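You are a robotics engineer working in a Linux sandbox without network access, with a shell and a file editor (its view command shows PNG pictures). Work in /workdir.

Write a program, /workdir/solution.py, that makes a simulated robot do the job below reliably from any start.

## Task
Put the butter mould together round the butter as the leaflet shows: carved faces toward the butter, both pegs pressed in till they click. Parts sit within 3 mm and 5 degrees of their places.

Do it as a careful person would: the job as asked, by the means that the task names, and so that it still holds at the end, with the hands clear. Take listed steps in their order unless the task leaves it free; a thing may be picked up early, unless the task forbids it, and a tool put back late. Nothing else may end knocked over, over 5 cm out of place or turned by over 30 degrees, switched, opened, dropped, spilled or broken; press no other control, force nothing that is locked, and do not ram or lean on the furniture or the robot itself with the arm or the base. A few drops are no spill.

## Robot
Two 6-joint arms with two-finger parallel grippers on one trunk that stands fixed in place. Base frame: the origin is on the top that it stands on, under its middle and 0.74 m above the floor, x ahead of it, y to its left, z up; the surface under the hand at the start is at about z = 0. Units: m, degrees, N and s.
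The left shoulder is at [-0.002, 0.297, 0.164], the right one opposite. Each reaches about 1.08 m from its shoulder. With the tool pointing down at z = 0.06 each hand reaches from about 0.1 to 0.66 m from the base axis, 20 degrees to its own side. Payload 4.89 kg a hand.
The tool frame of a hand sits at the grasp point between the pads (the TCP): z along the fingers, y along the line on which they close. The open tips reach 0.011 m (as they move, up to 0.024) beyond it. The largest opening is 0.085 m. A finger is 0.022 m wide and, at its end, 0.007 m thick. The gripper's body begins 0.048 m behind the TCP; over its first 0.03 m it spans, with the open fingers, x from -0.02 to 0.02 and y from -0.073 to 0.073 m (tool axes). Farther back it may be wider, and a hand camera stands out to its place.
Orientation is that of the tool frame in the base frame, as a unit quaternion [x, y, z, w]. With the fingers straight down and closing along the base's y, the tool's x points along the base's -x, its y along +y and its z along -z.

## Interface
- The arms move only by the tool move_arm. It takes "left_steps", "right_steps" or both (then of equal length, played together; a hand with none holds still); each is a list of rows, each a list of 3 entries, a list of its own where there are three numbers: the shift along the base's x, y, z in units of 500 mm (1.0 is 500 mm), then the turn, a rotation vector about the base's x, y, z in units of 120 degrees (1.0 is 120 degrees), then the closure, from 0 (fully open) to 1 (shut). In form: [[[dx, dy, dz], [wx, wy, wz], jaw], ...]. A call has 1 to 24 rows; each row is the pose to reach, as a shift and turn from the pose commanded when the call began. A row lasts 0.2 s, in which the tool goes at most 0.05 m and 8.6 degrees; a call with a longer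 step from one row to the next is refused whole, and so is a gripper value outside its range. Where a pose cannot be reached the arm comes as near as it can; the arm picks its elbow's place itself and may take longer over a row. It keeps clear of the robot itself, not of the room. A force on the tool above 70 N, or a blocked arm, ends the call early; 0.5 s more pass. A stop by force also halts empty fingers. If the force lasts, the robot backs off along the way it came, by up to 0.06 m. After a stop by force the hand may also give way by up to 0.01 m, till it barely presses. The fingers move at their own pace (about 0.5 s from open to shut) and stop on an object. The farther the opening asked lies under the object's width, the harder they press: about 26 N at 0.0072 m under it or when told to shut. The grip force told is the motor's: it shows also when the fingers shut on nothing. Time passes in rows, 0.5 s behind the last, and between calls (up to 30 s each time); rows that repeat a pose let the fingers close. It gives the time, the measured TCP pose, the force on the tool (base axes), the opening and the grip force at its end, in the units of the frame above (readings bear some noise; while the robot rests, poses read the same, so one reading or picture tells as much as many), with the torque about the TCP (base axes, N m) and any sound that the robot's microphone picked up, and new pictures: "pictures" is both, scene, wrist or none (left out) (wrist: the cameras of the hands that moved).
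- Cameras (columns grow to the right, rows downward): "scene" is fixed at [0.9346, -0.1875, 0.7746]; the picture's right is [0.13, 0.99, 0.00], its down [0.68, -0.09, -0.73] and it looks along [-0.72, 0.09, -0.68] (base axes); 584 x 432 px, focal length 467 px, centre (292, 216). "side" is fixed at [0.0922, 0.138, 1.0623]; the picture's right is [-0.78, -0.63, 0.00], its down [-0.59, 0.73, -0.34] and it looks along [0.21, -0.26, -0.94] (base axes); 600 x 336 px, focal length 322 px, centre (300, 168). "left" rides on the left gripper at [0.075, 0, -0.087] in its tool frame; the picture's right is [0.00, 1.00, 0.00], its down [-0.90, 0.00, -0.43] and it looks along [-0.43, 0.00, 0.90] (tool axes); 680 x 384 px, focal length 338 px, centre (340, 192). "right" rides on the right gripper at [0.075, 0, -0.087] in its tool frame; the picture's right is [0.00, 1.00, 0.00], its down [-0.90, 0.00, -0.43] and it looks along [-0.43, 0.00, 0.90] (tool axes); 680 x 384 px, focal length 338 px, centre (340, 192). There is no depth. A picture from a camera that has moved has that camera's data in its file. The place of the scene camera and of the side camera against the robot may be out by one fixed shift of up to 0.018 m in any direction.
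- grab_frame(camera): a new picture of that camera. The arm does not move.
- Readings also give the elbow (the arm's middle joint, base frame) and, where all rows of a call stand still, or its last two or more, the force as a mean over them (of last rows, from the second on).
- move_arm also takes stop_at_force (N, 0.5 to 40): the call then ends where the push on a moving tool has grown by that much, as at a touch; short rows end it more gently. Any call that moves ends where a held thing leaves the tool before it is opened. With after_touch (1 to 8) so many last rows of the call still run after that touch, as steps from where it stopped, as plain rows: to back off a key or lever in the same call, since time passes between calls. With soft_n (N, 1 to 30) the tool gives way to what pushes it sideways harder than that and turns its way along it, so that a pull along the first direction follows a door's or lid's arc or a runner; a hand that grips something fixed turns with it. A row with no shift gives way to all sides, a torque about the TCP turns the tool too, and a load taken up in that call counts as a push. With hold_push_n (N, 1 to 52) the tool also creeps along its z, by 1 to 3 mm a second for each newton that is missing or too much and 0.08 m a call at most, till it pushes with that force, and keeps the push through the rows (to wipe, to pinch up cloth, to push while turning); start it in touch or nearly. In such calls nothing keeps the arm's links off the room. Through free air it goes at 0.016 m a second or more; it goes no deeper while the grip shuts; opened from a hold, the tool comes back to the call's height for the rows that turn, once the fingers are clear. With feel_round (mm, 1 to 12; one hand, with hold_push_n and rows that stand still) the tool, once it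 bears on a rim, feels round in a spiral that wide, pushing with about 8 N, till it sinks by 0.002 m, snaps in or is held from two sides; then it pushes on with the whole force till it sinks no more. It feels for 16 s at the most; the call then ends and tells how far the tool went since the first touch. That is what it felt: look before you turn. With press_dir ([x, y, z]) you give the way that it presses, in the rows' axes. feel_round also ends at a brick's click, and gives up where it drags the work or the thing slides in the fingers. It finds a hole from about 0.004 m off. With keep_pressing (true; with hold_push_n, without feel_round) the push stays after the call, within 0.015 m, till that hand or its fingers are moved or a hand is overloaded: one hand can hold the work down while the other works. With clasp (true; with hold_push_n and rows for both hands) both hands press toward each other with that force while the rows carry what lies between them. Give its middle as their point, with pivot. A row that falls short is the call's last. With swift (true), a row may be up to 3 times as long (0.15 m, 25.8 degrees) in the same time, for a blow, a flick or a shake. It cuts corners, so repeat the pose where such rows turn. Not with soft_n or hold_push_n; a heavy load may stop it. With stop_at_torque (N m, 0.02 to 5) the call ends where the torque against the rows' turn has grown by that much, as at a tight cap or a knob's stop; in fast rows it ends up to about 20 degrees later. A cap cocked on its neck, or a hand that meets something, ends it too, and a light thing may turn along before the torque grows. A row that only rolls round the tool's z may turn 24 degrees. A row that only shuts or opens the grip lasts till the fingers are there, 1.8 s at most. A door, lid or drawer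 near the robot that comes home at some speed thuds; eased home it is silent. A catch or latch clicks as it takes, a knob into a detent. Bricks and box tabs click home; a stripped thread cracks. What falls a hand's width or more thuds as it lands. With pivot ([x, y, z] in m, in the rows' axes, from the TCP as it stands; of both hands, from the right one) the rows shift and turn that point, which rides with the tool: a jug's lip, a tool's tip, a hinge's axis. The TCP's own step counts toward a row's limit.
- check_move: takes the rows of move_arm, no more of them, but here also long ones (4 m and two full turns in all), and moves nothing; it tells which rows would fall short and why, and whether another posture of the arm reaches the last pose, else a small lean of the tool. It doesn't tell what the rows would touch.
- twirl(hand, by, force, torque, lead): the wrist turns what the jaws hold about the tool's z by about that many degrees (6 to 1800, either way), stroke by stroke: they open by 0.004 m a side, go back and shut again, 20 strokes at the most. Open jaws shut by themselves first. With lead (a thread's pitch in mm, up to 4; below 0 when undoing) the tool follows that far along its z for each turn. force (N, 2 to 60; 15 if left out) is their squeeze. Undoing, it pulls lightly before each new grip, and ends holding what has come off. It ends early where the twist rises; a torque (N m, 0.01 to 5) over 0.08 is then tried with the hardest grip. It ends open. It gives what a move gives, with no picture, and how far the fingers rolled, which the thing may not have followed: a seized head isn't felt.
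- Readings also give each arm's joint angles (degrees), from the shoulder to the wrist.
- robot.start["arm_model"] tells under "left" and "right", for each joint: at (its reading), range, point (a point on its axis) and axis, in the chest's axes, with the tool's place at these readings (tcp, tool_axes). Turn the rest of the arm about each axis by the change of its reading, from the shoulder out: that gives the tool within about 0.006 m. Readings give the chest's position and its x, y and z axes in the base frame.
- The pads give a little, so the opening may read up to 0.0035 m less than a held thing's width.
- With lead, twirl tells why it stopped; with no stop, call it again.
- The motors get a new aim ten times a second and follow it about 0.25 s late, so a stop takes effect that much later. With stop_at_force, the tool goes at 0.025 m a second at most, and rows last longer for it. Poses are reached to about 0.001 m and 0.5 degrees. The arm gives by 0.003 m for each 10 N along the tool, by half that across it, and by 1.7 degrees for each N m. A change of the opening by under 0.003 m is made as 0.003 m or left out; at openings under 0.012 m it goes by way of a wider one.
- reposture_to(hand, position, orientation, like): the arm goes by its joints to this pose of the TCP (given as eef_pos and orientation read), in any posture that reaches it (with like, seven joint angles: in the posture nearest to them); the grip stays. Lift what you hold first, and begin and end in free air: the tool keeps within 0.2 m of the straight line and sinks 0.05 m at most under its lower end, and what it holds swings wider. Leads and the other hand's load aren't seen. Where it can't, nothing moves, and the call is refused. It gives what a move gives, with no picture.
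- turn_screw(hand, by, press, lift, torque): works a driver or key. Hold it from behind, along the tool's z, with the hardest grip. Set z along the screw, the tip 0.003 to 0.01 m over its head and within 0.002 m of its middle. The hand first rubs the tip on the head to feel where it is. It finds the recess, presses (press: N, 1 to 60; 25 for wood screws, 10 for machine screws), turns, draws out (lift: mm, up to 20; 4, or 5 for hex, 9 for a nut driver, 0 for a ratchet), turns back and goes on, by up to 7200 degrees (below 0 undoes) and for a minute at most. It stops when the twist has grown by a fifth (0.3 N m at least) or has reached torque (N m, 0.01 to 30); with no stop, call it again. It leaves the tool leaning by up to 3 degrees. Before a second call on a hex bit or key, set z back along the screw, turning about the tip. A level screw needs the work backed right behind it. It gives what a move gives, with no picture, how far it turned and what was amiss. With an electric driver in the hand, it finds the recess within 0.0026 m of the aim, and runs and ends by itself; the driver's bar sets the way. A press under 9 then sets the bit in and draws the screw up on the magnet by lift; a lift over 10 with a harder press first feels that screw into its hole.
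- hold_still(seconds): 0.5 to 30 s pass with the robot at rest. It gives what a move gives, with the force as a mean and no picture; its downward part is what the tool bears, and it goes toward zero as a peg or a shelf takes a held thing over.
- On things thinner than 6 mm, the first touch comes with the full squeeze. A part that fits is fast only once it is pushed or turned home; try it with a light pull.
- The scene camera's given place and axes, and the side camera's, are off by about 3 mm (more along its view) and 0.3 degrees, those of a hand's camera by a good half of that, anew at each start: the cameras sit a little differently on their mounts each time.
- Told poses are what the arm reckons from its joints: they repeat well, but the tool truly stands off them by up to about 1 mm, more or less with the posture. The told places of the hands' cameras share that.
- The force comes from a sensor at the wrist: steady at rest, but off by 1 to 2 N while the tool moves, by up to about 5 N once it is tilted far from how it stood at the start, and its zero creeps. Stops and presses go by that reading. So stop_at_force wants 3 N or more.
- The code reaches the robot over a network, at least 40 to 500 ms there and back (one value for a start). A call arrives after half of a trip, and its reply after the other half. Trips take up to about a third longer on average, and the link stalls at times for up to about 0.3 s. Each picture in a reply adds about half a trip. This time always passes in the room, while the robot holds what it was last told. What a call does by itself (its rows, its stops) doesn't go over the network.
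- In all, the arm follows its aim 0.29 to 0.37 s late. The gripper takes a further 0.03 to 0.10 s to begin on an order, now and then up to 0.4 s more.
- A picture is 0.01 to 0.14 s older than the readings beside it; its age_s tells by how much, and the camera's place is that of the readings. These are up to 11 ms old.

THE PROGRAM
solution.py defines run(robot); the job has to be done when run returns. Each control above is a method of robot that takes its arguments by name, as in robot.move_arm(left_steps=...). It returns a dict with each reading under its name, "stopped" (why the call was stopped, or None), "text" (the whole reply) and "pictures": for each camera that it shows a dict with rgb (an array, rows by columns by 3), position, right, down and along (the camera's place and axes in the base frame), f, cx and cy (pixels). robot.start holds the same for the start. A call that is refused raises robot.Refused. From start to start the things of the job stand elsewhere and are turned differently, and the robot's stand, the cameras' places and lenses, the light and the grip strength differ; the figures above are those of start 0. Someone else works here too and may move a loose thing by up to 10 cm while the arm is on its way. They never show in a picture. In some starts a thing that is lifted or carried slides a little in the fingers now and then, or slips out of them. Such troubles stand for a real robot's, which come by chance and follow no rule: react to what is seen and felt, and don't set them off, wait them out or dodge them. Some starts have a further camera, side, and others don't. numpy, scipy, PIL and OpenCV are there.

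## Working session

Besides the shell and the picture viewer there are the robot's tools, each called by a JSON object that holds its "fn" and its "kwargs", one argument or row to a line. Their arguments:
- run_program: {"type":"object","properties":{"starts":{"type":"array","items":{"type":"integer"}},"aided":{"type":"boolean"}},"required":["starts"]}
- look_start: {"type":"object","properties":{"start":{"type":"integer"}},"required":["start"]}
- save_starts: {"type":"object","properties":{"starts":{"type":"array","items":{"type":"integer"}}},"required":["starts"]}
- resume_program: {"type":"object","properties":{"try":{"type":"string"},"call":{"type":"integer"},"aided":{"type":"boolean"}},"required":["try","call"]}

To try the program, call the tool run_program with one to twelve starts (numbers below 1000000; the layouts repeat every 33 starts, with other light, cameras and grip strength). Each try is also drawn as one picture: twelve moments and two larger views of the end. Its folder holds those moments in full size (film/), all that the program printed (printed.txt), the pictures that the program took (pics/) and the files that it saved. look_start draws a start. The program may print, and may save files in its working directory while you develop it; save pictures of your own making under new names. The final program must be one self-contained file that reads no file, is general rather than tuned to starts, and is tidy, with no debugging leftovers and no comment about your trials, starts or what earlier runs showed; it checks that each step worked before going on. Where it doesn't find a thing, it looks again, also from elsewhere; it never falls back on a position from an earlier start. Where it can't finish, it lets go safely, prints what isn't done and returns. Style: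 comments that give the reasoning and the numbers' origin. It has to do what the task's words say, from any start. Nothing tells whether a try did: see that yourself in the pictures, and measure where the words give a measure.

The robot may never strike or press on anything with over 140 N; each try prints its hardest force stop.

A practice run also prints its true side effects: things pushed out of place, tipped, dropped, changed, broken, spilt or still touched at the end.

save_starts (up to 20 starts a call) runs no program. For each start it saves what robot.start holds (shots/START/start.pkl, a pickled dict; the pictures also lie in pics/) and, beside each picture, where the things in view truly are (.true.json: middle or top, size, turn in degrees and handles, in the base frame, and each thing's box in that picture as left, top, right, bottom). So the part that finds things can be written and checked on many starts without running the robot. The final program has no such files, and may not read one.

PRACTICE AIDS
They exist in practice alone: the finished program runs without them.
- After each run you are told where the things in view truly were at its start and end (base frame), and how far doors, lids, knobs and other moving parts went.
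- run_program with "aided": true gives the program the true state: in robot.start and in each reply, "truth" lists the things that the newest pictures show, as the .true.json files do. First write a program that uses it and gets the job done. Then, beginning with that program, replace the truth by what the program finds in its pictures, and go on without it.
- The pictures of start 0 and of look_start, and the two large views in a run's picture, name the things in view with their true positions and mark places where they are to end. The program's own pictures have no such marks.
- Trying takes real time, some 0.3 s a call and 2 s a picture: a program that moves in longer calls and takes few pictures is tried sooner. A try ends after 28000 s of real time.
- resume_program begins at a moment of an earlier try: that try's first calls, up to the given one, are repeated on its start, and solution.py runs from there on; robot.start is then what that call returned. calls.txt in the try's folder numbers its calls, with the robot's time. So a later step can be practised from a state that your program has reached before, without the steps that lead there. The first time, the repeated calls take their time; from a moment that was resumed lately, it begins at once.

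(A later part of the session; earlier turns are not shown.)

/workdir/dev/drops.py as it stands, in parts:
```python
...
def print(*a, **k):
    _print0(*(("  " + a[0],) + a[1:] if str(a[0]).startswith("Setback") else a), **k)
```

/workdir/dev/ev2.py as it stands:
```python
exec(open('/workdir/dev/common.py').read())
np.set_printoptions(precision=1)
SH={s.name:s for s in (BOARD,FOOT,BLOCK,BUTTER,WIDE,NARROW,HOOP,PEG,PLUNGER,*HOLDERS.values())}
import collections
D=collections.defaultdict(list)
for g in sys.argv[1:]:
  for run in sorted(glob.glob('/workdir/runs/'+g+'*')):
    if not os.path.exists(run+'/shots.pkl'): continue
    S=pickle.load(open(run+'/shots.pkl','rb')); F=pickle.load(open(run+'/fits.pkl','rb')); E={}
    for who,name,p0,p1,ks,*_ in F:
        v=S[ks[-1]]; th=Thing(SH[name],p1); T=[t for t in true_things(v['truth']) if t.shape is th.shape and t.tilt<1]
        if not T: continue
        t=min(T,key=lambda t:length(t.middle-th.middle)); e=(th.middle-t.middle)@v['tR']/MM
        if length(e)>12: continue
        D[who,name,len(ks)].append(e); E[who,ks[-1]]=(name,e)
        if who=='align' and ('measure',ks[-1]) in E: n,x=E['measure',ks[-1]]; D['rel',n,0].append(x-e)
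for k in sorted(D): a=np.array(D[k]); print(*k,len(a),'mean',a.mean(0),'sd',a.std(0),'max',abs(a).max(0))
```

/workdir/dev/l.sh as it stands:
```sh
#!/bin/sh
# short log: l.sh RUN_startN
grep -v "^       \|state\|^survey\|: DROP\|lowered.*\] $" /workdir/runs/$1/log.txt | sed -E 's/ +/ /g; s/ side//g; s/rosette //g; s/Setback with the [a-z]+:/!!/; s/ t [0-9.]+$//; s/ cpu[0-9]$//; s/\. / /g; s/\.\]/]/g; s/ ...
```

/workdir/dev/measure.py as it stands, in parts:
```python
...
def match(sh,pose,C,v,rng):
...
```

{"fn": "run_program", "kwargs": {
  "starts": [6,8,10,11,12,13,14,16,17,18,20,21],
  "aided": true
}}

```text
start 6: the program ran to its end; ended at 1627 s after 895 calls; force stops 0; side effects: none; picture: runs/022_start6/film.png
truly, at the start (base frame, m): carved rosette block middle [0.246, -0.266, 0.027], turned 87.0 degrees; cold butter pat middle [0.167, -0.322, 0.035], turned 16.0 degrees; wide mould side middle [0.448, 0.065, 0.057], turned -90.0 degrees; wide mould side middle [0.363, 0.125, 0.057], turned -90.0 degrees; narrow mould side middle [0.448, -0.315, 0.057], turned -90.0 degrees; narrow mould side middle [0.448, -0.415, 0.057], turned -90.0 degrees; mould hoop middle [0.227, 0.124, 0.02], turned 8.0 degrees; butter plunger middle [0.179, -0.127, 0.044], turned -19.0 degrees; locking peg middle [0.34, -0.315, 0.064], turned -90.0 degrees; locking peg middle [0.34, -0.415, 0.064], turned -90.0 degrees; butter mould leaflet middle [0.599, 0.062, 0.133], turned -91.0 degrees; butter mould foot middle [0.35, -0.135, 0.027], turned -90.0 degrees; blue dairy board middle [0.32, -0.135, 0.018], turned -90.0 degrees; folded green t-shirt middle [0.595, -0.62, 0.031], turned 91.0 degrees; folded blue t-shirt middle [0.585, -0.624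, 0.01], turned 89.0 degrees; yellow t-shirt middle [0.608, -0.295, 0.032], its own corners (two of the hem, then the upper outer ends) [[0.547, -0.298, 0.002], [0.601, -0.292, 0.001], [0.642, -0.396, 0.001], [0.558, -0.217, 0.001]], the middle of its top edge [0.691, -0.304, 0.003], 19% lying open
truly, at the end (base frame, m): carved rosette block middle [0.351, -0.135, 0.039], turned 90.0 degrees; cold butter pat middle [0.351, -0.135, 0.077], turned 90.0 degrees; wide mould side middle [0.387, -0.135, 0.075], turned -90.0 degrees; wide mould side middle [0.314, -0.135, 0.075], turned 90.0 degrees; narrow mould side middle [0.351, -0.181, 0.075], turned -180.0 degrees; narrow mould side middle [0.351, -0.089, 0.075], turned 0.0 degrees; mould hoop middle [0.351, -0.136, 0.098], turned -90.0 degrees; butter plunger middle [0.351, -0.135, 0.131], turned -90.0 degrees; locking peg middle [0.351, -0.213, 0.076], turned -100.0 degrees; locking peg middle [0.351, -0.057, 0.076], turned 10.0 degrees
rosette block: the mould is not where it was seen
narrow side: stopped in row 8 (right hand): the held thing left the tool; the commanded po
narrow side: stopped in row 23 (right hand): the held thing left the tool; the commanded p
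narrow side: no hand could grip the narrow side as it lay
narrow side: stopped in row 1 (left hand): the held thing left the tool; the commanded pos
The mould is put together.

start 8: the program ran to its end; ended at 879 s after 499 calls; force stops 0; side effects: none; picture: runs/022_start8/film.png
truly, at the start (base frame, m): carved rosette block middle [0.187, -0.205, 0.027], turned -95.0 degrees; cold butter pat middle [0.255, -0.355, 0.035], turned 122.0 degrees; wide mould side middle [0.448, 0.065, 0.057], turned -90.0 degrees; wide mould side middle [0.363, 0.125, 0.057], turned -90.0 degrees; narrow mould side middle [0.448, -0.315, 0.057], turned -90.0 degrees; narrow mould side middle [0.448, -0.415, 0.057], turned -90.0 degrees; mould hoop middle [0.212, 0.129, 0.02], turned -140.0 degrees; butter plunger middle [0.229, -0.057, 0.044], turned -137.0 degrees; locking peg middle [0.34, -0.315, 0.064], turned -90.0 degrees; locking peg middle [0.34, -0.415, 0.064], turned -90.0 degrees; butter mould leaflet middle [0.608, 0.143, 0.133], turned -92.0 degrees; yellow t-shirt middle [0.608, -0.295, 0.032], its own corners (two of the hem, then the upper outer ends) [[0.547, -0.298, 0.002], [0.601, -0.292, 0.001], [0.642, -0.396, 0.001], [0.558, -0.217, 0.001]], the middle of its top edge [0.691, -0.304, 0.003], 19% lying open; folded green t-shirt middle [0.595, -0.62, 0.031], turned 91.0 degrees; butter mould foot middle [0.35, -0.135, 0.027], turned -90.0 degrees; folded blue t-shirt middle [0.585, -0.624, 0.01], turned 89.0 degrees; blue dairy board middle [0.32, -0.135, 0.018], turned -90.0 degrees
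truly, at the end (base frame, m): carved rosette block middle [0.35, -0.135, 0.039], turned -90.0 degrees; cold butter pat middle [0.35, -0.135, 0.077], turned 89.0 degrees; wide mould side middle [0.386, -0.135, 0.075], turned -90.0 degrees; wide mould side middle [0.314, -0.135, 0.075], turned 90.0 degrees; narrow mould side middle [0.35, -0.089, 0.075], turned 0.0 degrees; narrow mould side middle [0.351, -0.182, 0.075], turned 180.0 degrees; mould hoop middle [0.35, -0.135, 0.098], turned 90.0 degrees; butter plunger middle [0.35, -0.134, 0.131], turned -90.0 degrees; locking peg middle [0.35, -0.213, 0.076], turned -74.0 degrees; locking peg middle [0.35, -0.057, 0.076], turned -18.0 degrees; folded green t-shirt middle [0.595, -0.62, 0.031], turned 91.0 degrees; folded blue t-shirt middle [0.585, -0.624, 0.01], turned 89.0 degrees
butter: stopped in row 5 (left hand): the held thing left the tool; the commanded pose is 
hoop: stopped in row 7 (right hand): the held thing left the tool; the commanded pose is n
plunger: the plunger is not where it was seen
The mould is put together.

start 10: the program ran to its end; ended at 818 s after 443 calls; force stops 0; side effects: none; picture: runs/022_start10/film.png
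truly, at the start (base frame, m): carved rosette block middle [0.228, -0.25, 0.027], turned -147.0 degrees; cold butter pat middle [0.184, -0.34, 0.035], turned -173.0 degrees; wide mould side middle [0.448, 0.065, 0.057], turned -90.0 degrees; wide mould side middle [0.363, 0.125, 0.057], turned -90.0 degrees; narrow mould side middle [0.448, -0.315, 0.057], turned -90.0 degrees; narrow mould side middle [0.448, -0.415, 0.057], turned -90.0 degrees; mould hoop middle [0.183, 0.131, 0.02], turned -73.0 degrees; butter plunger middle [0.207, -0.151, 0.044], turned -106.0 degrees; locking peg middle [0.34, -0.315, 0.064], turned -90.0 degrees; locking peg middle [0.34, -0.415, 0.064], turned -90.0 degrees; butter mould leaflet middle [0.616, 0.078, 0.133], turned -87.0 degrees; folded green t-shirt middle [0.595, -0.62, 0.031], turned 91.0 degrees; butter mould foot middle [0.35, -0.135, 0.027], turned -90.0 degrees; folded blue t-shirt middle [0.585, -0.624, 0.01], turned 89.0 degrees; blue dairy board middle [0.32, -0.135, 0.018], turned -90.0 degrees; yellow t-shirt middle [0.608, -0.295, 0.032], its own corners (two of the hem, then the upper outer ends) [[0.547, -0.298, 0.002], [0.601, -0.293, 0.001], [0.642, -0.396, 0.001], [0.558, -0.217, 0.001]], the middle of its top edge [0.691, -0.304, 0.003], 19% lying open
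truly, at the end (base frame, m): carved rosette block middle [0.35, -0.135, 0.039], turned -90.0 degrees; cold butter pat middle [0.351, -0.135, 0.077], turned 90.0 degrees; wide mould side middle [0.387, -0.135, 0.075], turned -90.0 degrees; wide mould side middle [0.315, -0.135, 0.075], turned 90.0 degrees; narrow mould side middle [0.351, -0.089, 0.075], turned 0.0 degrees; narrow mould side middle [0.35, -0.182, 0.075], turned 180.0 degrees; mould hoop middle [0.35, -0.135, 0.098], turned 90.0 degrees; butter plunger middle [0.349, -0.135, 0.131], turned 90.0 degrees; locking peg middle [0.35, -0.213, 0.076], turned -118.0 degrees; locking peg middle [0.35, -0.057, 0.076], turned -18.0 degrees; folded green t-shirt middle [0.595, -0.62, 0.031], turned 91.0 degrees; folded blue t-shirt middle [0.585, -0.624, 0.01], turned 89.0 degrees
plunger: the plunger is not where it was seen
The mould is put together.

start 11: the program ran to its end; ended at 825 s after 457 calls; force stops 0; side effects: none; picture: runs/022_start11/film.png
truly, at the start (base frame, m): carved rosette block middle [0.184, -0.164, 0.027], turned -146.0 degrees; cold butter pat middle [0.176, -0.349, 0.035], turned -152.0 degrees; wide mould side middle [0.448, 0.065, 0.057], turned -90.0 degrees; wide mould side middle [0.363, 0.125, 0.057], turned -90.0 degrees; narrow mould side middle [0.448, -0.315, 0.057], turned -90.0 degrees; narrow mould side middle [0.448, -0.415, 0.057], turned -90.0 degrees; mould hoop middle [0.225, 0.103, 0.02], turned 16.0 degrees; butter plunger middle [0.2, -0.061, 0.044], turned -127.0 degrees; locking peg middle [0.34, -0.315, 0.064], turned -90.0 degrees; locking peg middle [0.34, -0.415, 0.064], turned -90.0 degrees; butter mould leaflet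 middle [0.626, 0.079, 0.133], turned -95.0 degrees; folded green t-shirt middle [0.595, -0.62, 0.031], turned 91.0 degrees; folded blue t-shirt middle [0.585, -0.624, 0.01], turned 89.0 degrees; butter mould foot middle [0.35, -0.135, 0.027], turned -90.0 degrees
truly, at the end (base frame, m): carved rosette block middle [0.351, -0.135, 0.039], turned -90.0 degrees; cold butter pat middle [0.35, -0.134, 0.077], turned -90.0 degrees; wide mould side middle [0.315, -0.136, 0.075], turned 91.0 degrees; wide mould side middle [0.387, -0.135, 0.075], turned -90.0 degrees; narrow mould side middle [0.351, -0.182, 0.075], turned -180.0 degrees; narrow mould side middle [0.35, -0.089, 0.075], turned 1.0 degrees; mould hoop middle [0.351, -0.135, 0.098], turned -90.0 degrees; butter plunger middle [0.35, -0.136, 0.131], turned -90.0 degrees; locking peg middle [0.35, -0.057, 0.076], turned -67.0 degrees; locking peg middle [0.35, -0.213, 0.076], turned -33.0 degrees
The mould is put together.

start 12: the program ran to its end; ended at 801 s after 460 calls; force stops 0; side effects: none; picture: runs/022_start12/film.png
truly, at the start (base frame, m): carved rosette block middle [0.217, -0.324, 0.027], turned -166.0 degrees; cold butter pat middle [0.278, -0.441, 0.035], turned -175.0 degrees; wide mould side middle [0.448, 0.065, 0.057], turned -90.0 degrees; wide mould side middle [0.363, 0.125, 0.057], turned -90.0 degrees; narrow mould side middle [0.448, -0.315, 0.057], turned -90.0 degrees; narrow mould side middle [0.448, -0.415, 0.057], turned -90.0 degrees; mould hoop middle [0.201, 0.104, 0.02], turned 37.0 degrees; butter plunger middle [0.21, -0.13, 0.044], turned -111.0 degrees; locking peg middle [0.34, -0.315, 0.064], turned -90.0 degrees; locking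 peg middle [0.34, -0.415, 0.064], turned -90.0 degrees; butter mould foot middle [0.35, -0.135, 0.027], turned -90.0 degrees; blue dairy board middle [0.32, -0.135, 0.018], turned -90.0 degrees; butter mould leaflet middle [0.605, 0.077, 0.133], turned -92.0 degrees
truly, at the end (base frame, m): carved rosette block middle [0.349, -0.136, 0.039], turned -90.0 degrees; cold butter pat middle [0.349, -0.135, 0.077], turned -90.0 degrees; wide mould side middle [0.386, -0.135, 0.075], turned -90.0 degrees; wide mould side middle [0.313, -0.135, 0.075], turned 90.0 degrees; narrow mould side middle [0.35, -0.089, 0.075], turned 0.0 degrees; narrow mould side middle [0.349, -0.182, 0.075], turned 180.0 degrees; mould hoop middle [0.349, -0.135, 0.098], turned -90.0 degrees; butter plunger middle [0.349, -0.136, 0.131], turned -90.0 degrees; locking peg middle [0.35, -0.213, 0.076], turned -55.0 degrees; locking peg middle [0.35, -0.057, 0.076], turned 26.0 degrees
rosette block: the rosette block is not where it was seen
wide side: stopped in row 3 (left hand): the held thing left the tool; the commanded pose 
The mould is put together.

start 13: the program ran to its end; ended at 784 s after 458 calls; force stops 0; side effects: none; picture: runs/022_start13/film.png
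truly, at the start (base frame, m): carved rosette block middle [0.171, -0.163, 0.027], turned 178.0 degrees; cold butter pat middle [0.23, -0.272, 0.035], turned 125.0 degrees; wide mould side middle [0.448, 0.065, 0.057], turned -90.0 degrees; wide mould side middle [0.363, 0.125, 0.057], turned -90.0 degrees; narrow mould side middle [0.448, -0.315, 0.057], turned -90.0 degrees; narrow mould side middle [0.448, -0.415, 0.057], turned -90.0 degrees; mould hoop middle [0.194, 0.11, 0.02], turned 151.0 degrees; butter plunger middle [0.21, -0.085, 0.044], turned -90.0 degrees; locking peg middle [0.34, -0.315, 0.064], turned -90.0 degrees; locking peg middle [0.34, -0.415, 0.064], turned -90.0 degrees; butter mould leaflet middle [0.613, 0.056, 0.133], turned -94.0 degrees; butter mould foot middle [0.35, -0.135, 0.027], turned -90.0 degrees; yellow t-shirt middle [0.608, -0.295, 0.032], its own corners (two of the hem, then the upper outer ends) [[0.547, -0.298, 0.002], [0.601, -0.292, 0.001], [0.642, -0.396, 0.001], [0.558, -0.217, 0.001]], the middle of its top edge [0.691, -0.304, 0.003], 19% lying open; blue dairy board middle [0.32, -0.135, 0.018], turned -90.0 degrees; folded green t-shirt middle [0.595, -0.62, 0.031], turned 91.0 degrees; folded blue t-shirt middle [0.585, -0.624, 0.01], turned 89.0 degrees
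truly, at the end (base frame, m): carved rosette block middle [0.35, -0.135, 0.039], turned 90.0 degrees; cold butter pat middle [0.35, -0.135, 0.077], turned 90.0 degrees; wide mould side middle [0.314, -0.134, 0.075], turned 90.0 degrees; wide mould side middle [0.387, -0.134, 0.075], turned -90.0 degrees; narrow mould side middle [0.351, -0.181, 0.075], turned -180.0 degrees; narrow mould side middle [0.35, -0.089, 0.075], turned 0.0 degrees; mould hoop middle [0.35, -0.135, 0.098], turned 90.0 degrees; butter plunger middle [0.35, -0.135, 0.131], turned -90.0 degrees; locking peg middle [0.35, -0.057, 0.076], turned 3.0 degrees; locking peg middle [0.35, -0.213, 0.076], turned -45.0 degrees
butter: the butter is not where it was seen
narrow side: stopped in row 5 (right hand): the held thing left the tool; the commanded po
The mould is put together.

start 14: the program ran to its end; ended at 787 s after 446 calls; force stops 0; side effects: none; picture: runs/022_start14/film.png
truly, at the start (base frame, m): carved rosette block middle [0.197, -0.177, 0.027], turned 159.0 degrees; cold butter pat middle [0.231, -0.33, 0.035], turned 28.0 degrees; wide mould side middle [0.448, 0.065, 0.057], turned -90.0 degrees; wide mould side middle [0.363, 0.125, 0.057], turned -90.0 degrees; narrow mould side middle [0.448, -0.315, 0.057], turned -90.0 degrees; narrow mould side middle [0.448, -0.415, 0.057], turned -90.0 degrees; mould hoop middle [0.211, 0.124, 0.02], turned 88.0 degrees; butter plunger middle [0.21, -0.085, 0.044], turned -90.0 degrees; locking peg middle [0.34, -0.315, 0.064], turned -90.0 degrees; locking peg middle [0.34, -0.415, 0.064], turned -90.0 degrees; butter mould leaflet middle [0.625, 0.061, 0.133], turned -88.0 degrees; yellow t-shirt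 middle [0.608, -0.295, 0.032], its own corners (two of the hem, then the upper outer ends) [[0.547, -0.298, 0.002], [0.601, -0.292, 0.001], [0.642, -0.396, 0.001], [0.558, -0.217, 0.001]], the middle of its top edge [0.691, -0.304, 0.003], 19% lying open; folded green t-shirt middle [0.595, -0.62, 0.031], turned 91.0 degrees; folded blue t-shirt middle [0.585, -0.624, 0.01], turned 89.0 degrees; butter mould foot middle [0.35, -0.135, 0.027], turned -90.0 degrees; blue dairy board middle [0.32, -0.135, 0.018], turned -90.0 degrees
truly, at the end (base frame, m): carved rosette block middle [0.35, -0.136, 0.039], turned -90.0 degrees; cold butter pat middle [0.35, -0.135, 0.077], turned -91.0 degrees; wide mould side middle [0.386, -0.136, 0.075], turned -91.0 degrees; wide mould side middle [0.314, -0.135, 0.075], turned 90.0 degrees; narrow mould side middle [0.35, -0.089, 0.075], turned 0.0 degrees; narrow mould side middle [0.35, -0.181, 0.075], turned 180.0 degrees; mould hoop middle [0.35, -0.135, 0.098], turned -91.0 degrees; butter plunger middle [0.351, -0.135, 0.131], turned -90.0 degrees; locking peg middle [0.35, -0.213, 0.076], turned -119.0 degrees; locking peg middle [0.35, -0.057, 0.076], turned 26.0 degrees
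rosette block: the mould is not where it was seen
The mould is put together.

start 16: the program ran to its end; ended at 731 s after 416 calls; force stops 0; side effects: none; picture: runs/022_start16/film.png
truly, at the start (base frame, m): carved rosette block middle [0.154, -0.121, 0.026], turned -161.0 degrees; cold butter pat middle [0.224, -0.228, 0.035], turned -3.0 degrees; wide mould side middle [0.448, 0.115, 0.057], turned -90.0 degrees; wide mould side middle [0.363, 0.175, 0.057], turned -90.0 degrees; narrow mould side middle [0.448, -0.265, 0.057], turned -90.0 degrees; narrow mould side middle [0.448, -0.365, 0.057], turned -90.0 degrees; mould hoop middle [0.155, 0.158, 0.019], turned -109.0 degrees; butter plunger middle [0.179, -0.014, 0.044], turned -10.0 degrees; locking peg middle [0.34, -0.265, 0.064], turned -90.0 degrees; locking peg middle [0.34, -0.365, 0.064], turned -90.0 degrees; butter mould leaflet middle [0.62, 0.193, 0.133], turned -86.0 degrees; yellow t-shirt middle [0.608, -0.245, 0.032], its own corners (two of the hem, then the upper outer ends) [[0.547, -0.248, 0.002], [0.601, -0.243, 0.001], [0.642, -0.346, 0.001], [0.558, -0.167, 0.001]], the middle of its top edge [0.691, -0.254, 0.003], 19% lying open; folded green t-shirt middle [0.595, -0.57, 0.031], turned 91.0 degrees; butter mould foot middle [0.35, -0.085, 0.027], turned -90.0 degrees; folded blue t-shirt middle [0.585, -0.574, 0.01], turned 89.0 degrees; blue dairy board middle [0.32, -0.085, 0.018], turned -90.0 degrees
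truly, at the end (base frame, m): carved rosette block middle [0.35, -0.085, 0.039], turned -90.0 degrees; cold butter pat middle [0.349, -0.086, 0.077], turned -90.0 degrees; wide mould side middle [0.387, -0.086, 0.075], turned -90.0 degrees; wide mould side middle [0.314, -0.085, 0.075], turned 90.0 degrees; narrow mould side middle [0.35, -0.039, 0.075], turned 0.0 degrees; narrow mould side middle [0.351, -0.132, 0.075], turned 180.0 degrees; mould hoop middle [0.35, -0.085, 0.098], turned 90.0 degrees; butter plunger middle [0.35, -0.085, 0.131], turned -90.0 degrees; locking peg middle [0.35, -0.163, 0.076], turned -115.0 degrees; locking peg middle [0.35, -0.007, 0.076], turned -49.0 degrees; folded green t-shirt middle [0.595, -0.57, 0.031], turned 91.0 degrees; folded blue t-shirt middle [0.585, -0.574, 0.01], turned 89.0 degrees
The mould is put together.

start 17: the program ran to its end; ended at 768 s after 438 calls; force stops 0; side effects: none; picture: runs/022_start17/film.png
truly, at the start (base frame, m): carved rosette block middle [0.169, -0.184, 0.027], turned -23.0 degrees; cold butter pat middle [0.244, -0.308, 0.035], turned 38.0 degrees; wide mould side middle [0.448, 0.065, 0.057], turned -90.0 degrees; wide mould side middle [0.363, 0.125, 0.057], turned -90.0 degrees; narrow mould side middle [0.448, -0.315, 0.057], turned -90.0 degrees; narrow mould side middle [0.448, -0.415, 0.057], turned -90.0 degrees; mould hoop middle [0.203, 0.1, 0.02], turned -66.0 degrees; butter plunger middle [0.237, -0.088, 0.044], turned -171.0 degrees; locking peg middle [0.34, -0.315, 0.064], turned -90.0 degrees; locking peg middle [0.34, -0.415, 0.064], turned -90.0 degrees; butter mould leaflet middle [0.641, 0.06, 0.133], turned -90.0 degrees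; yellow t-shirt middle [0.608, -0.295, 0.032], its own corners (two of the hem, then the upper outer ends) [[0.547, -0.298, 0.002], [0.601, -0.293, 0.001], [0.642, -0.396, 0.001], [0.558, -0.217, 0.001]], the middle of its top edge [0.691, -0.304, 0.003], 19% lying open; folded green t-shirt middle [0.595, -0.62, 0.031], turned 91.0 degrees; folded blue t-shirt middle [0.585, -0.624, 0.01], turned 89.0 degrees; butter mould foot middle [0.35, -0.135, 0.027], turned -90.0 degrees
truly, at the end (base frame, m): carved rosette block middle [0.35, -0.136, 0.039], turned -90.0 degrees; cold butter pat middle [0.349, -0.136, 0.077], turned 89.0 degrees; wide mould side middle [0.386, -0.135, 0.075], turned -91.0 degrees; wide mould side middle [0.313, -0.135, 0.075], turned 90.0 degrees; narrow mould side middle [0.351, -0.089, 0.075], turned -1.0 degrees; narrow mould side middle [0.35, -0.182, 0.075], turned 180.0 degrees; mould hoop middle [0.35, -0.135, 0.098], turned 90.0 degrees; butter plunger middle [0.35, -0.136, 0.131], turned 90.0 degrees; locking peg middle [0.35, -0.213, 0.076], turned -112.0 degrees; locking peg middle [0.35, -0.057, 0.076], turned 19.0 degrees
butter: the butter is not where it was seen
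The mould is put together.

start 18: the program ran to its end; ended at 934 s after 423 calls; force stops 0; side effects: none; picture: runs/022_start18/film.png
truly, at the start (base frame, m): carved rosette block middle [0.18, -0.177, 0.027], turned 155.0 degrees; cold butter pat middle [0.19, -0.276, 0.035], turned -76.0 degrees; wide mould side middle [0.448, 0.065, 0.057], turned -90.0 degrees; wide mould side middle [0.363, 0.125, 0.057], turned -90.0 degrees; narrow mould side middle [0.448, -0.315, 0.057], turned -90.0 degrees; narrow mould side middle [0.448, -0.415, 0.057], turned -90.0 degrees; mould hoop middle [0.197, 0.134, 0.02], turned -134.0 degrees; butter plunger middle [0.235, -0.061, 0.044], turned 167.0 degrees; locking peg middle [0.34, -0.315, 0.064], turned -90.0 degrees; locking peg middle [0.34, -0.415, 0.064], turned -90.0 degrees; butter mould leaflet middle [0.615, 0.084, 0.133], turned -89.0 degrees; folded green t-shirt middle [0.595, -0.62, 0.031], turned 91.0 degrees; folded blue t-shirt middle [0.585, -0.624, 0.01], turned 89.0 degrees; yellow t-shirt middle [0.608, -0.295, 0.032], its own corners (two of the hem, then the upper outer ends) [[0.547, -0.298, 0.002], [0.601, -0.293, 0.001], [0.642, -0.396, 0.001], [0.558, -0.217, 0.001]], the middle of its top edge [0.691, -0.304, 0.003], 19% lying open; butter mould foot middle [0.35, -0.135, 0.027], turned -90.0 degrees; blue dairy board middle [0.32, -0.135, 0.018], turned -90.0 degrees
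truly, at the end (base frame, m): carved rosette block middle [0.351, -0.135, 0.039], turned 90.0 degrees; cold butter pat middle [0.35, -0.135, 0.077], turned -90.0 degrees; wide mould side middle [0.314, -0.135, 0.075], turned 90.0 degrees; wide mould side middle [0.386, -0.135, 0.075], turned -90.0 degrees; narrow mould side middle [0.351, -0.181, 0.075], turned 179.0 degrees; narrow mould side middle [0.35, -0.089, 0.075], turned 0.0 degrees; mould hoop middle [0.35, -0.135, 0.098], turned 90.0 degrees; butter plunger middle [0.35, -0.135, 0.131], turned 90.0 degrees; locking peg middle [0.35, -0.057, 0.076], turned 6.0 degrees; locking peg middle [0.35, -0.213, 0.076], turned -22.0 degrees
The mould is put together.

start 20: the program ran to its end; ended at 701 s after 439 calls; force stops 0; side effects: none; picture: runs/022_start20/film.png
truly, at the start (base frame, m): carved rosette block middle [0.215, -0.194, 0.027], turned 93.0 degrees; cold butter pat middle [0.242, -0.333, 0.035], turned -108.0 degrees; wide mould side middle [0.448, 0.065, 0.057], turned -90.0 degrees; wide mould side middle [0.363, 0.125, 0.057], turned -90.0 degrees; narrow mould side middle [0.448, -0.315, 0.057], turned -90.0 degrees; narrow mould side middle [0.448, -0.415, 0.057], turned -90.0 degrees; mould hoop middle [0.136, 0.117, 0.016], turned -86.0 degrees; butter plunger middle [0.277, 0.059, 0.044], turned 143.0 degrees; locking peg middle [0.34, -0.315, 0.064], turned -90.0 degrees; locking peg middle [0.34, -0.415, 0.064], turned -90.0 degrees; folded green t-shirt middle [0.595, -0.62, 0.031], turned 91.0 degrees; folded blue t-shirt middle [0.585, -0.624, 0.01], turned 89.0 degrees; yellow t-shirt middle [0.608, -0.295, 0.032], its own corners (two of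 the hem, then the upper outer ends) [[0.547, -0.298, 0.002], [0.601, -0.293, 0.001], [0.642, -0.396, 0.001], [0.558, -0.217, 0.001]], the middle of its top edge [0.691, -0.304, 0.003], 19% lying open; butter mould foot middle [0.35, -0.135, 0.027], turned -90.0 degrees; blue dairy board middle [0.32, -0.135, 0.018], turned -90.0 degrees; butter mould leaflet middle [0.627, 0.119, 0.133], turned -87.0 degrees
truly, at the end (base frame, m): carved rosette block middle [0.35, -0.136, 0.039], turned 90.0 degrees; cold butter pat middle [0.35, -0.136, 0.077], turned -90.0 degrees; wide mould side middle [0.315, -0.136, 0.075], turned 90.0 degrees; wide mould side middle [0.387, -0.136, 0.075], turned -90.0 degrees; narrow mould side middle [0.351, -0.182, 0.075], turned -180.0 degrees; narrow mould side middle [0.351, -0.09, 0.075], turned 0.0 degrees; mould hoop middle [0.351, -0.135, 0.098], turned 90.0 degrees; butter plunger middle [0.351, -0.135, 0.131], turned 89.0 degrees; locking peg middle [0.35, -0.057, 0.076], turned 7.0 degrees; locking peg middle [0.35, -0.213, 0.076], turned -102.0 degrees; folded green t-shirt middle [0.595, -0.62, 0.031], turned 91.0 degrees; folded blue t-shirt middle [0.585, -0.624, 0.01], turned 89.0 degrees
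The mould is put together.

start 21: the program ran to its end; ended at 1251 s after 645 calls; force stops 0; side effects: none; picture: runs/022_start21/film.png
truly, at the start (base frame, m): carved rosette block middle [0.175, -0.171, 0.027], turned -176.0 degrees; cold butter pat middle [0.272, -0.396, 0.035], turned -50.0 degrees; wide mould side middle [0.448, 0.065, 0.057], turned -90.0 degrees; wide mould side middle [0.363, 0.125, 0.057], turned -90.0 degrees; narrow mould side middle [0.448, -0.315, 0.057], turned -90.0 degrees; narrow mould side middle [0.448, -0.415, 0.057], turned -90.0 degrees; mould hoop middle [0.164, 0.112, 0.02], turned -116.0 degrees; butter plunger middle [0.211, -0.059, 0.044], turned -135.0 degrees; locking peg middle [0.34, -0.315, 0.064], turned -90.0 degrees; locking peg middle [0.34, -0.415, 0.064], turned -90.0 degrees; butter mould leaflet middle [0.609, 0.065, 0.133], turned -92.0 degrees; folded green t-shirt middle [0.595, -0.62, 0.031], turned 91.0 degrees; yellow t-shirt middle [0.608, -0.295, 0.032], its own corners (two of the hem, then the upper outer ends) [[0.547, -0.298, 0.002], [0.601, -0.292, 0.001], [0.642, -0.396, 0.001], [0.558, -0.217, 0.001]], the middle of its top edge [0.691, -0.304, 0.003], 19% lying open; folded blue t-shirt middle [0.585, -0.624, 0.01], turned 89.0 degrees; butter mould foot middle [0.35, -0.135, 0.027], turned -90.0 degrees; blue dairy board middle [0.32, -0.135, 0.018], turned -90.0 degrees
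truly, at the end (base frame, m): cold butter pat middle [0.35, -0.134, 0.077], turned 90.0 degrees; wide mould side middle [0.387, -0.135, 0.075], turned -90.0 degrees; wide mould side middle [0.314, -0.136, 0.075], turned 90.0 degrees; narrow mould side middle [0.35, -0.089, 0.075], turned 0.0 degrees; narrow mould side middle [0.35, -0.182, 0.075], turned -180.0 degrees; mould hoop middle [0.35, -0.135, 0.098], turned 90.0 degrees; butter plunger middle [0.35, -0.136, 0.131], turned -90.0 degrees; locking peg middle [0.35, -0.213, 0.076], turned -89.0 degrees; locking peg middle [0.35, -0.057, 0.076], turned 20.0 degrees
rosette block: stopped in row 7 (left hand): the held thing left the tool; the commanded p
butter: stopped in row 12 (left hand): the held thing left the tool; the commanded pose is
narrow side: stopped in row 6 (right hand): the held thing left the tool; the commanded po
The mould is put together.
```

```bash
cd /workdir; for s in 6 14; do grep -B9 -A5 "mould is not where" runs/022_start$s/log.txt | cut -c1-140; echo; done; dev/l.sh 022_start21 130; dev/l.sh 022_start6 130
```

```text
       find_board board v0-9 e0.44 c0.95 n1687 moved [ 0.4  0.4 -0. ] [-0.   0.  -0.2]
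survey foot0.64 boar0.44 hoop0.82 plun0.71 butt0.84 peg0.62 peg0.58 wide0.69 wide0.59 narr0.75 narr0.63 rose0.77 [ 320.4 -135.6    6. ] [-0.
  PLAN s0 rosette block left cost 4.2 w55/73 tip [ 0.  0. 17.] lean 2>0  seat cpu1 t 74.0
       take rosette block v10-10 e0.94 c0.99 n72 moved [ 0.2 -1.9  0. ] [ 0.9 -0.4 -0.4]
       take rosette block v10-11 e0.90 c0.99 n144 moved [-0.2  0.4 -2.8] [0.8 0.3 0. ]
       take rosette block v12-12 e0.79 c0.91 n72 moved [ 0.4 -0.1 -3. ] [0.1 0.2 0. ]
       grip 46.0 -> 54.4 F41.4 [0.6 0.7 0.3]
       align foot v13-13 e0.34 c0.86 n84 moved [-1.8  1.  -0.1] [ 0.  -0.   0.9]
       measure rosette block v13-13 e0.82 c0.79 n54 moved [ 0.1 -0.4 -2.8] [-0.   0.2  0. ]
Setback with the rosette block: the mould is not where it was seen
     lowered -2.6 [0.3 1.2 0.2] 
       grip 61.0 -> 61.6 F0.2 [0.5 1.5 0. ]
   state 1 t 133.4 shot 14
       align foot v14-17 e0.82 c0.87 n1079 moved [-0.1 -0.2 -1.7] [-0. -0.  0.]
  PLAN s2 rosette block left cost 4.4 w55/73 tip [ 0.  0. 17.] lean 0>0  seat cpu1 t 158.6

       find_board board v0-9 e0.48 c0.96 n1664 moved [-0.3  1.1 -0. ] [0.  0.  0.2]
survey foot0.61 boar0.48 hoop0.88 plun0.89 butt0.94 peg0.87 peg0.85 wide0.85 wide0.82 narr0.87 narr0.82 rose0.85 [ 319.7 -134.9    6. ] [-0.
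  PLAN s0 rosette block left cost 3.9 w55/73 tip [ 0.  0. 17.] lean 0>0  seat cpu1 t 76.5
       take rosette block v10-10 e0.92 c1.00 n72 moved [-0.1 -0.2 -0.2] [ 0.2 -0.8 -0.1]
       take rosette block v10-11 e0.91 c1.00 n144 moved [ 0.  -0.2 -2.3] [-0.5  2.3 -0. ]
       take rosette block v12-12 e0.81 c0.99 n72 moved [ 0.  -0.  -3.3] [ 0.2 -0.4  0.1]
       grip 46.0 -> 54.3 F42.3 [0.4 0.5 0.1]
       align foot v13-13 e0.33 c0.89 n83 moved [-1.4  0.5 -0.1] [-0.  -0.   1.3]
       measure rosette block v13-13 e0.87 c0.91 n53 moved [-0.5 -0.4 -3.4] [-0.2 -1.9  0.2]
Setback with the rosette block: the mould is not where it was seen
     lowered -2.4 [ 0.1 -0.2  0.3] 
       grip 61.0 -> 61.6 F0.3 [ 0.3 -0.4 -0.1]
   state 1 t 139.2 shot 14
       align foot v14-17 e0.82 c0.90 n1082 moved [-0.1  0.1 -1.8] [-0. -0.  0.]
       confirm plunger v14-17 e0.92 c0.88 n340 moved [-0.  -0.3  0.3] [-0.1  0.1  0.1]

 REPLY left {'stopped': 'ng left the tool'} [235.4 -158.5 91.8] [1 -0.2 0.2] 45.6
!! stopped in row 7 (left hand): the held thing left the tool
 found block [194.6 -167.8 26.4] up [0.1 0.1 10 ] yaw -7 q0.87
 REPLY left {'stopped': 'ng left the tool'} [320.2 -234.8 133.8] [0.2 -0.3 0.5] 51.6
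!! stopped in row 12 (left hand): the held thing left the tool
 found butter [318.9 -269.8 47.9] up [10 -0 -0] yaw 80 q0.94
 PLAN s6 butter right cost 14.0 w52/70 tip [0.7 0 26.7] lean 45>45 seat
 lowered 10.0 [1.1 -0.6 0.8] BLOCKED
 lowered 9.8 [1.4 0.3 0.5] BLOCKED
 lowered 9.9 [1.2 0.1 -1.5] BLOCKED
 REPLY right {'stopped': 'ng left the tool'} [422.6 -360 135.9] [0 0.2 0.1] 0.0
!! stopped in row 6 (right hand): the held thing left the tool
 found narrow [394.8 -380.5 25.4] up [0 9.9 -1.3] yaw -101 q0.89
 PLAN s16 narrow right cost 7.7 w55/73 tip [-0 -2 20] lean 8>0 rest [296.5 62.9] up [0 1 0] cpu20
 PLAN s18 narrow left cost 16.6 w55/73 tip [0 3.5 34.4] lean 45>45 rest [264.1 45.2] up [0 0 1]
 lowered 89.3 [0.2 0.7 1.5] BLOCKED
 REPLY right {'heard': 'snap'} [349.6 -213.3 152.1] [-1 0.4 16.5] 0.0
 REPLY right {'heard': 'snap'} [349.6 -57 151.9] [-0.9 0.7 14.8] 0.0
The mould is put together.
cpu 114
!! the mould is not where it was seen
 PLAN s6 butter left cost 5.0 w52/70 tip [1.3 0 21.2] lean 17>15 seat
 REPLY right {'stopped': 'ng left the tool'} [407.8 -321.3 134.7] [0.2 -0.5 0.3] 0.0
!! stopped in row 8 (right hand): the held thing left the tool
 found narrow [483.6 -400.8 16.8] up [2.6 -9.4 -2.2] yaw -118 q0.77
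 PLAN s18 narrow right cost 8.4 w55/73 tip [0 4.8 66.3] lean 15>22 rest [240.8 4.6] up [0 -1 0.1] cpu15
 PLAN s20 narrow left cost 12.8 w55/73 tip [0 2.1 55.8] lean 38>45 rest [230.8 -20.2] up [0 0 1]
 REPLY right {'stopped': 'ng left the tool'} [328.5 -149.7 233.8] [0.4 0 0 ] 0.0
!! stopped in row 23 (right hand): the held thing left the tool
 found wide [306.4 -135.6 72.3] up [-0 -2.6 9.6] yaw 90 q0.80
 found narrow [252.8 -113.5 24.7] up [-2 9.8 0 ] yaw -17 q0.81
 PLAN s24 wide left cost 3.9 w10/28 tip [0 0 75] lean 15>0 seat
 NOPLAN s26 butter
 PLAN s27 narrow right cost 3.0 w10/28 tip [0 0 75] lean 0>0 rest [232.9 2.6] up [0 0 1]
 NOPLAN s29 narrow cpu19
 PUSH False [251 -71.6 215.9]
!! no hand could grip the narrow as it lay
 PLAN s33 narrow left cost 19.6 w31/38 tip [0 13.7 46.5] lean 45>45 seat
 REPLY left {'stopped': 'ng left the tool'} [230.7 3.5 125.3] [-0.4 -0.1 0.8] 0.0
!! stopped in row 1 (left hand): the held thing left the tool
 found narrow [265.3 -32 26.5] up [1.1 9.9 1.2] yaw 46 q0.91
 PLAN s37 narrow right cost 7.7 w55/73 tip [-0 -2 45] lean 9>0 rest [230.8 -5.3] up [0 1 0] cpu17
 PLAN s39 narrow right cost 21.7 w31/49 tip [0 15.7 48.3] lean 60>30 seat
 lowered 10.5 [-0.1 -1.6 1 ] BLOCKED
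 REPLY right {'heard': 'snap'} [352.1 -214.2 152.5] [-1.3 -1.9 15.9] 0.0
 REPLY right {'heard': 'snap'} [352.8 -57.7 152.4] [-0.6 -0.4 14.5] 0.0
The mould is put together.
cpu 172
```

```bash
cd /workdir; grep -A42 "PLAN s6 butter" runs/022_start21/log.txt | grep -v "grip 5" | cut -c1-120; grep -h "align foot" runs/022*/log.txt | grep -E "v([0-9]+)-\1 " | sed -E 's/.* (v[0-9]+)-.* e([0-9.]+) c([0-9.]+) n([0-9]+).*/\2 \1 n\4/' | sort -n | head -30 | tr '\n' ';'
```

```text
  PLAN s6 butter right cost 14.0 w52/70 tip [ 0.7  0.  26.7] lean 45>45  seat cpu3 t 295.8
       take butter v31-31 e0.92 c1.00 n62 moved [-0.5  0.4 -0.4] [0.  0.8 0.1]
       take butter v31-32 e0.94 c1.00 n124 moved [-0.4  0.1  0.3] [ 0.2 -0.1 -0.1]
       take butter v33-33 e0.91 c1.00 n69 moved [-0.8  0.1 -0.8] [-0.1 -1.8 -0. ]
       align foot v34-34 e0.60 c0.46 n133 moved [-1.  -0.4 -0.5] [-0.  -0.   0.2]
       measure butter v34-34 e0.94 c1.00 n58 moved [-0.9  0.3 -2.2] [ 0.2 -2.2  0. ]
       align foot v35-35 e0.65 c0.61 n117 moved [-0.1  0.  -0.5] [-0. -0. -0.]
       measure butter v35-35 e0.94 c1.00 n58 moved [0.1 0.1 0.2] [-0.1  0.1  0.1]
     lowered -0.0 [2.9 0.1 0. ] 
   state 7 t 352.4 shot 36
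       align foot v36-37 e0.83 c0.81 n500 moved [-0.1  0.2 -0.5] [-0.   0.   0.1]
       confirm butter v36-37 e0.94 c1.00 n124 moved [ 2.1 -0.3 -0.1] [ 0.1  0.1 -0.5]
       confirm rosette block v36-37 e0.86 c0.85 n38 moved [0.2 0.6 0.3] [-1.5  0.1  0.2]
  PLAN s8 wide side left cost 3.4 w10/28 tip [ 0.  0. 75.] lean 0>0  seat cpu2 t 378.9
       take wide side v38-38 e0.91 c0.77 n111 moved [-0.  -0.1  0.4] [-0.1 -0.2 -0.2]
       take wide side v38-39 e0.90 c0.71 n213 moved [-0.1  0.1  0.2] [ 0.1 -0.1  0. ]
       take wide side v40-40 e0.86 c0.49 n101 moved [-0.1  0.  -0.3] [-0.  -0.1  0. ]
       grip 1.0 -> 10.0 F42.2 [1.  0.4 0.9]
       align foot v41-41 e0.80 c0.84 n140 moved [ 1.3  0.5 -0.1] [ 0.  -0.  -0.4]
       measure wide side v41-41 e0.90 c0.72 n79 moved [ 0.1  0.1 -0.7] [ 0.4  0.1 -0.2]
       align foot v42-42 e0.66 c0.77 n158 moved [ 0.1 -0.  -0.1] [ 0.  -0.   0.1]
       measure wide side v42-42 e0.89 c0.72 n80 moved [-0.1 -0.2 -0.4] [-0.1 -0.3  0. ]
     lowered 10.0 [ 1.1 -0.6  0.8] BLOCKED
       align foot v43-43 e0.86 c0.67 n134 moved [-0.   0.2 -0.3] [ 0.  -0.   0.1]
       measure wide side v43-43 e0.88 c0.70 n70 moved [ 0.3  0.3 -0.8] [ 0.1  0.  -0.1]
       align foot v44-44 e0.58 c0.72 n162 moved [-0.  -0.9 -0.1] [ 0.  -0.  -0.6]
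       measure wide side v44-44 e0.89 c0.71 n79 moved [-0.1 -0.2  0.3] [-0.1 -0.6 -0. ]
     lowered 9.8 [1.4 0.3 0.5] BLOCKED
       align foot v45-45 e0.86 c0.69 n136 moved [-0.3  0.6 -0.3] [ 0.  -0.   0.6]
       measure wide side v45-45 e0.87 c0.70 n71 moved [-0.2 -0.1 -0.7] [-0.1  0.3  0. ]
       align foot v46-46 e0.60 c0.78 n161 moved [ 0.5 -0.5 -0.1] [ 0.  -0.  -0.7]
       measure wide side v46-46 e0.88 c0.73 n79 moved [0.3 0.3 0.6] [ 0.  -0.7  0.1]
     lowered 0.9 [1.  0.1 0.7] 
       grip 16.0 -> 15.9 F0.1 [1.1 0.  0.4]
0.33 v13 n83;0.34 v13 n84;0.38 v21 n84;0.40 v36 n112;0.41 v35 n137;0.42 v58 n65;0.42 v58 n69;0.45 v21 n81;0.45 v22 n87;0.47 v22 n103;0.47 v95 n219;0.49 v96 n225;0.50 v56 n69;0.52 v148 n71;0.52 v63 n66;0.53 v28 n83;0.54 v29 n89;0.54 v99 n68;0.55 v147 n103;0.55 v48 n158;0.56 v64 n67;0.56 v68 n67;0.57 v63 n72;0.58 v33 n163;0.58 v44 n162;0.59 v69 n65;0.60 v21 n112;0.60 v29 n142;0.60 v34 n133;0.60 v46 n161;
```

```bash
cd /workdir; cat > dev/low.py <<'EOF'
import sys,glob,re
for run in sorted(r for g in sys.argv[1:] for r in glob.glob('/workdir/runs/'+g+'*')):
    out=[]
    for l in open(run+'/log.txt'):
        m=re.match(r'  PLAN s\d+ (\w+).* (left|right) ',l)
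        if m: out.append('|'+m[1][:2]+m[2][0].upper()+('' if ' seat ' in l else '~'))
        m=re.match(r'\s+lowered (\S+)',l)
        if m: out.append(f' {float(m[1]):.0f}')
    print(run.split('/')[-1],''.join(out).replace('-0','0'))
EOF
python dev/low.py 022; timeout 500 python dev/ev2.py 022 | grep "^rel\|^align\|^take.* [12] \|^measure"
```

```text
022_start10 |roL 0|buL 0|wiL 0|wiL 9 0|naR 0|naR 0|hoR -1|peR -1|peR 0|plL|plR 0
022_start11 |roL 0|buL 0|buR 0|wiL 9 0|wiR 0|naR -1|naR -1|hoR -1|peR -1|peR 0|plL 0
022_start12 |roL|roL 3|buR 0|wiL 0|wiL|wiL 0|naR 0|naR 0|hoR -1|peR 0|peR 0|plL 0
022_start13 |roL 0|buL|buL 1|wiL 0|wiR 0|naR 0|naR|naR 0|hoR -1|peR 0|peR 0|plL 1
022_start14 |roL -2|roL 2|buL 0|wiL -2|wiL -2|naR -1|naR -1|hoR -2|peR -1|peR -2|plL 0
022_start16 |roL 0|buL 0|wiL 0|wiL 0|naR 1|naR 1|hoL -1|peR -1|peR 0|plR 0
022_start17 |roL 0|buL|buL 0|wiL 0|wiL 9 0|naR 0|naR 0|hoR -1|peR -1|peR 0|plL 0
022_start18 |roL 0|buL 0|wiL 9 0|wiR 0|naR 0|naR 0|hoR -2|peR -1|peR -1|plL 1
022_start20 |roL 0|buL 1|wiL 1|wiR 11 2|naR 2|naR 92 92 2|hoR -1|peR 2|peR 0|plR 1
022_start21 |roL|roL 0|buL|buR 0|wiL 10 10 1|wiL 10 0|naR 0|naR|naR~ -1|naL~ 0|naR 89 0|hoL -1|peR 0|peR -1|plL 0
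022_start6 |roL -3|roL 3|roR 2|buL 0|buR 0|wiL -2|wiL -1|naR -1|naR|naR~ -2|naL~ -2|naR|wiL -2|naR~ -1|buR 0|naL -2|naL|naR~ -2|naR 10 -1|hoR -2|peR -2|peR -1|plL 0
022_start8 |roL 0|buL|buL 0|wiL 1|wiL 0|naR 0|naR 2|hoR|hoR -2|peR 0|peR 0|plL|plR 0
align foot 1 272 mean [-0.3 -0.4  0.2] sd [1.  0.8 0.3] max [4.2 2.2 1.5]
align foot 2 156 mean [ 0.1 -0.1  0.3] sd [0.9 0.8 0.6] max [2.1 2.3 1.8]
align foot 3 5 mean [-0.3  0.5  0.5] sd [0.5 0.6 0.5] max [1.  1.6 1.3]
align foot 4 10 mean [0.5 0.7 0.6] sd [0.8 0.4 0.7] max [1.6 1.4 1.6]
measure butter 1 13 mean [-0.1 -0.1  0.6] sd [0.7 0.6 1.2] max [1.4 1.4 2.8]
measure hoop 1 17 mean [ 0.3 -0.7  0.8] sd [0.8 0.6 0.9] max [1.7 1.5 2.5]
measure narrow side 1 35 mean [-0.5 -0.   0.3] sd [0.9 0.7 1.1] max [1.8 1.9 2.7]
measure peg 1 16 mean [-1.1 -0.2  0.8] sd [0.7 0.8 1.3] max [2.1 1.3 3. ]
measure plunger 1 20 mean [-0.4 -0.1  1. ] sd [0.6 0.6 1.2] max [1.3 1.2 3.8]
measure rosette block 1 16 mean [-0.2 -0.1  1.2] sd [0.5 0.7 1.1] max [1.  1.4 3.3]
measure wide side 1 55 mean [-0.  -0.2  0.4] sd [0.6 0.5 1.1] max [2.2 1.4 2.9]
take butter 1 34 mean [-0.2 -0.4  0.8] sd [0.6 0.6 1.1] max [1.5 1.8 3.6]
take butter 2 16 mean [-0.1 -0.5  0.5] sd [0.6 0.6 0.9] max [1.5 1.6 2.5]
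take hoop 1 22 mean [0.5 0.3 0.7] sd [0.9 0.7 0.8] max [2.  1.6 2.9]
take hoop 2 11 mean [0.5 0.4 0.6] sd [0.9 0.8 0.6] max [1.8 1.7 2.1]
take narrow side 1 58 mean [0.  0.  0.3] sd [0.9 0.9 0.8] max [2.6 1.9 2.3]
take narrow side 2 29 mean [0.1 0.1 0. ] sd [0.9 1.  0.5] max [2.7 1.9 1.9]
take peg 1 46 mean [-1.2  0.1  0.8] sd [0.7 0.8 0.9] max [2.4 1.4 2.6]
take peg 2 23 mean [-1.1  0.   0.4] sd [0.6 0.8 0.3] max [2.3 1.4 0.8]
take plunger 1 26 mean [-0.4 -0.2  0.8] sd [0.7 0.4 1. ] max [2.1 1.3 2.8]
take plunger 2 12 mean [-0.5 -0.2  1.1] sd [0.7 0.4 1. ] max [2.  1.  2.6]
take rosette block 1 29 mean [-0.1 -0.1  1.2] sd [0.7 0.5 1.1] max [1.8 1.3 3.4]
take rosette block 2 14 mean [-0.1 -0.   1.1] sd [0.6 0.5 0.8] max [1.4 1.1 2.5]
take wide side 1 50 mean [ 0.1 -0.2  0.2] sd [0.6 0.7 1. ] max [2.3 2.  2.2]
take wide side 2 25 mean [ 0.1 -0.1 -0.1] sd [0.7 0.7 0.7] max [2.4 1.8 2.2]
```

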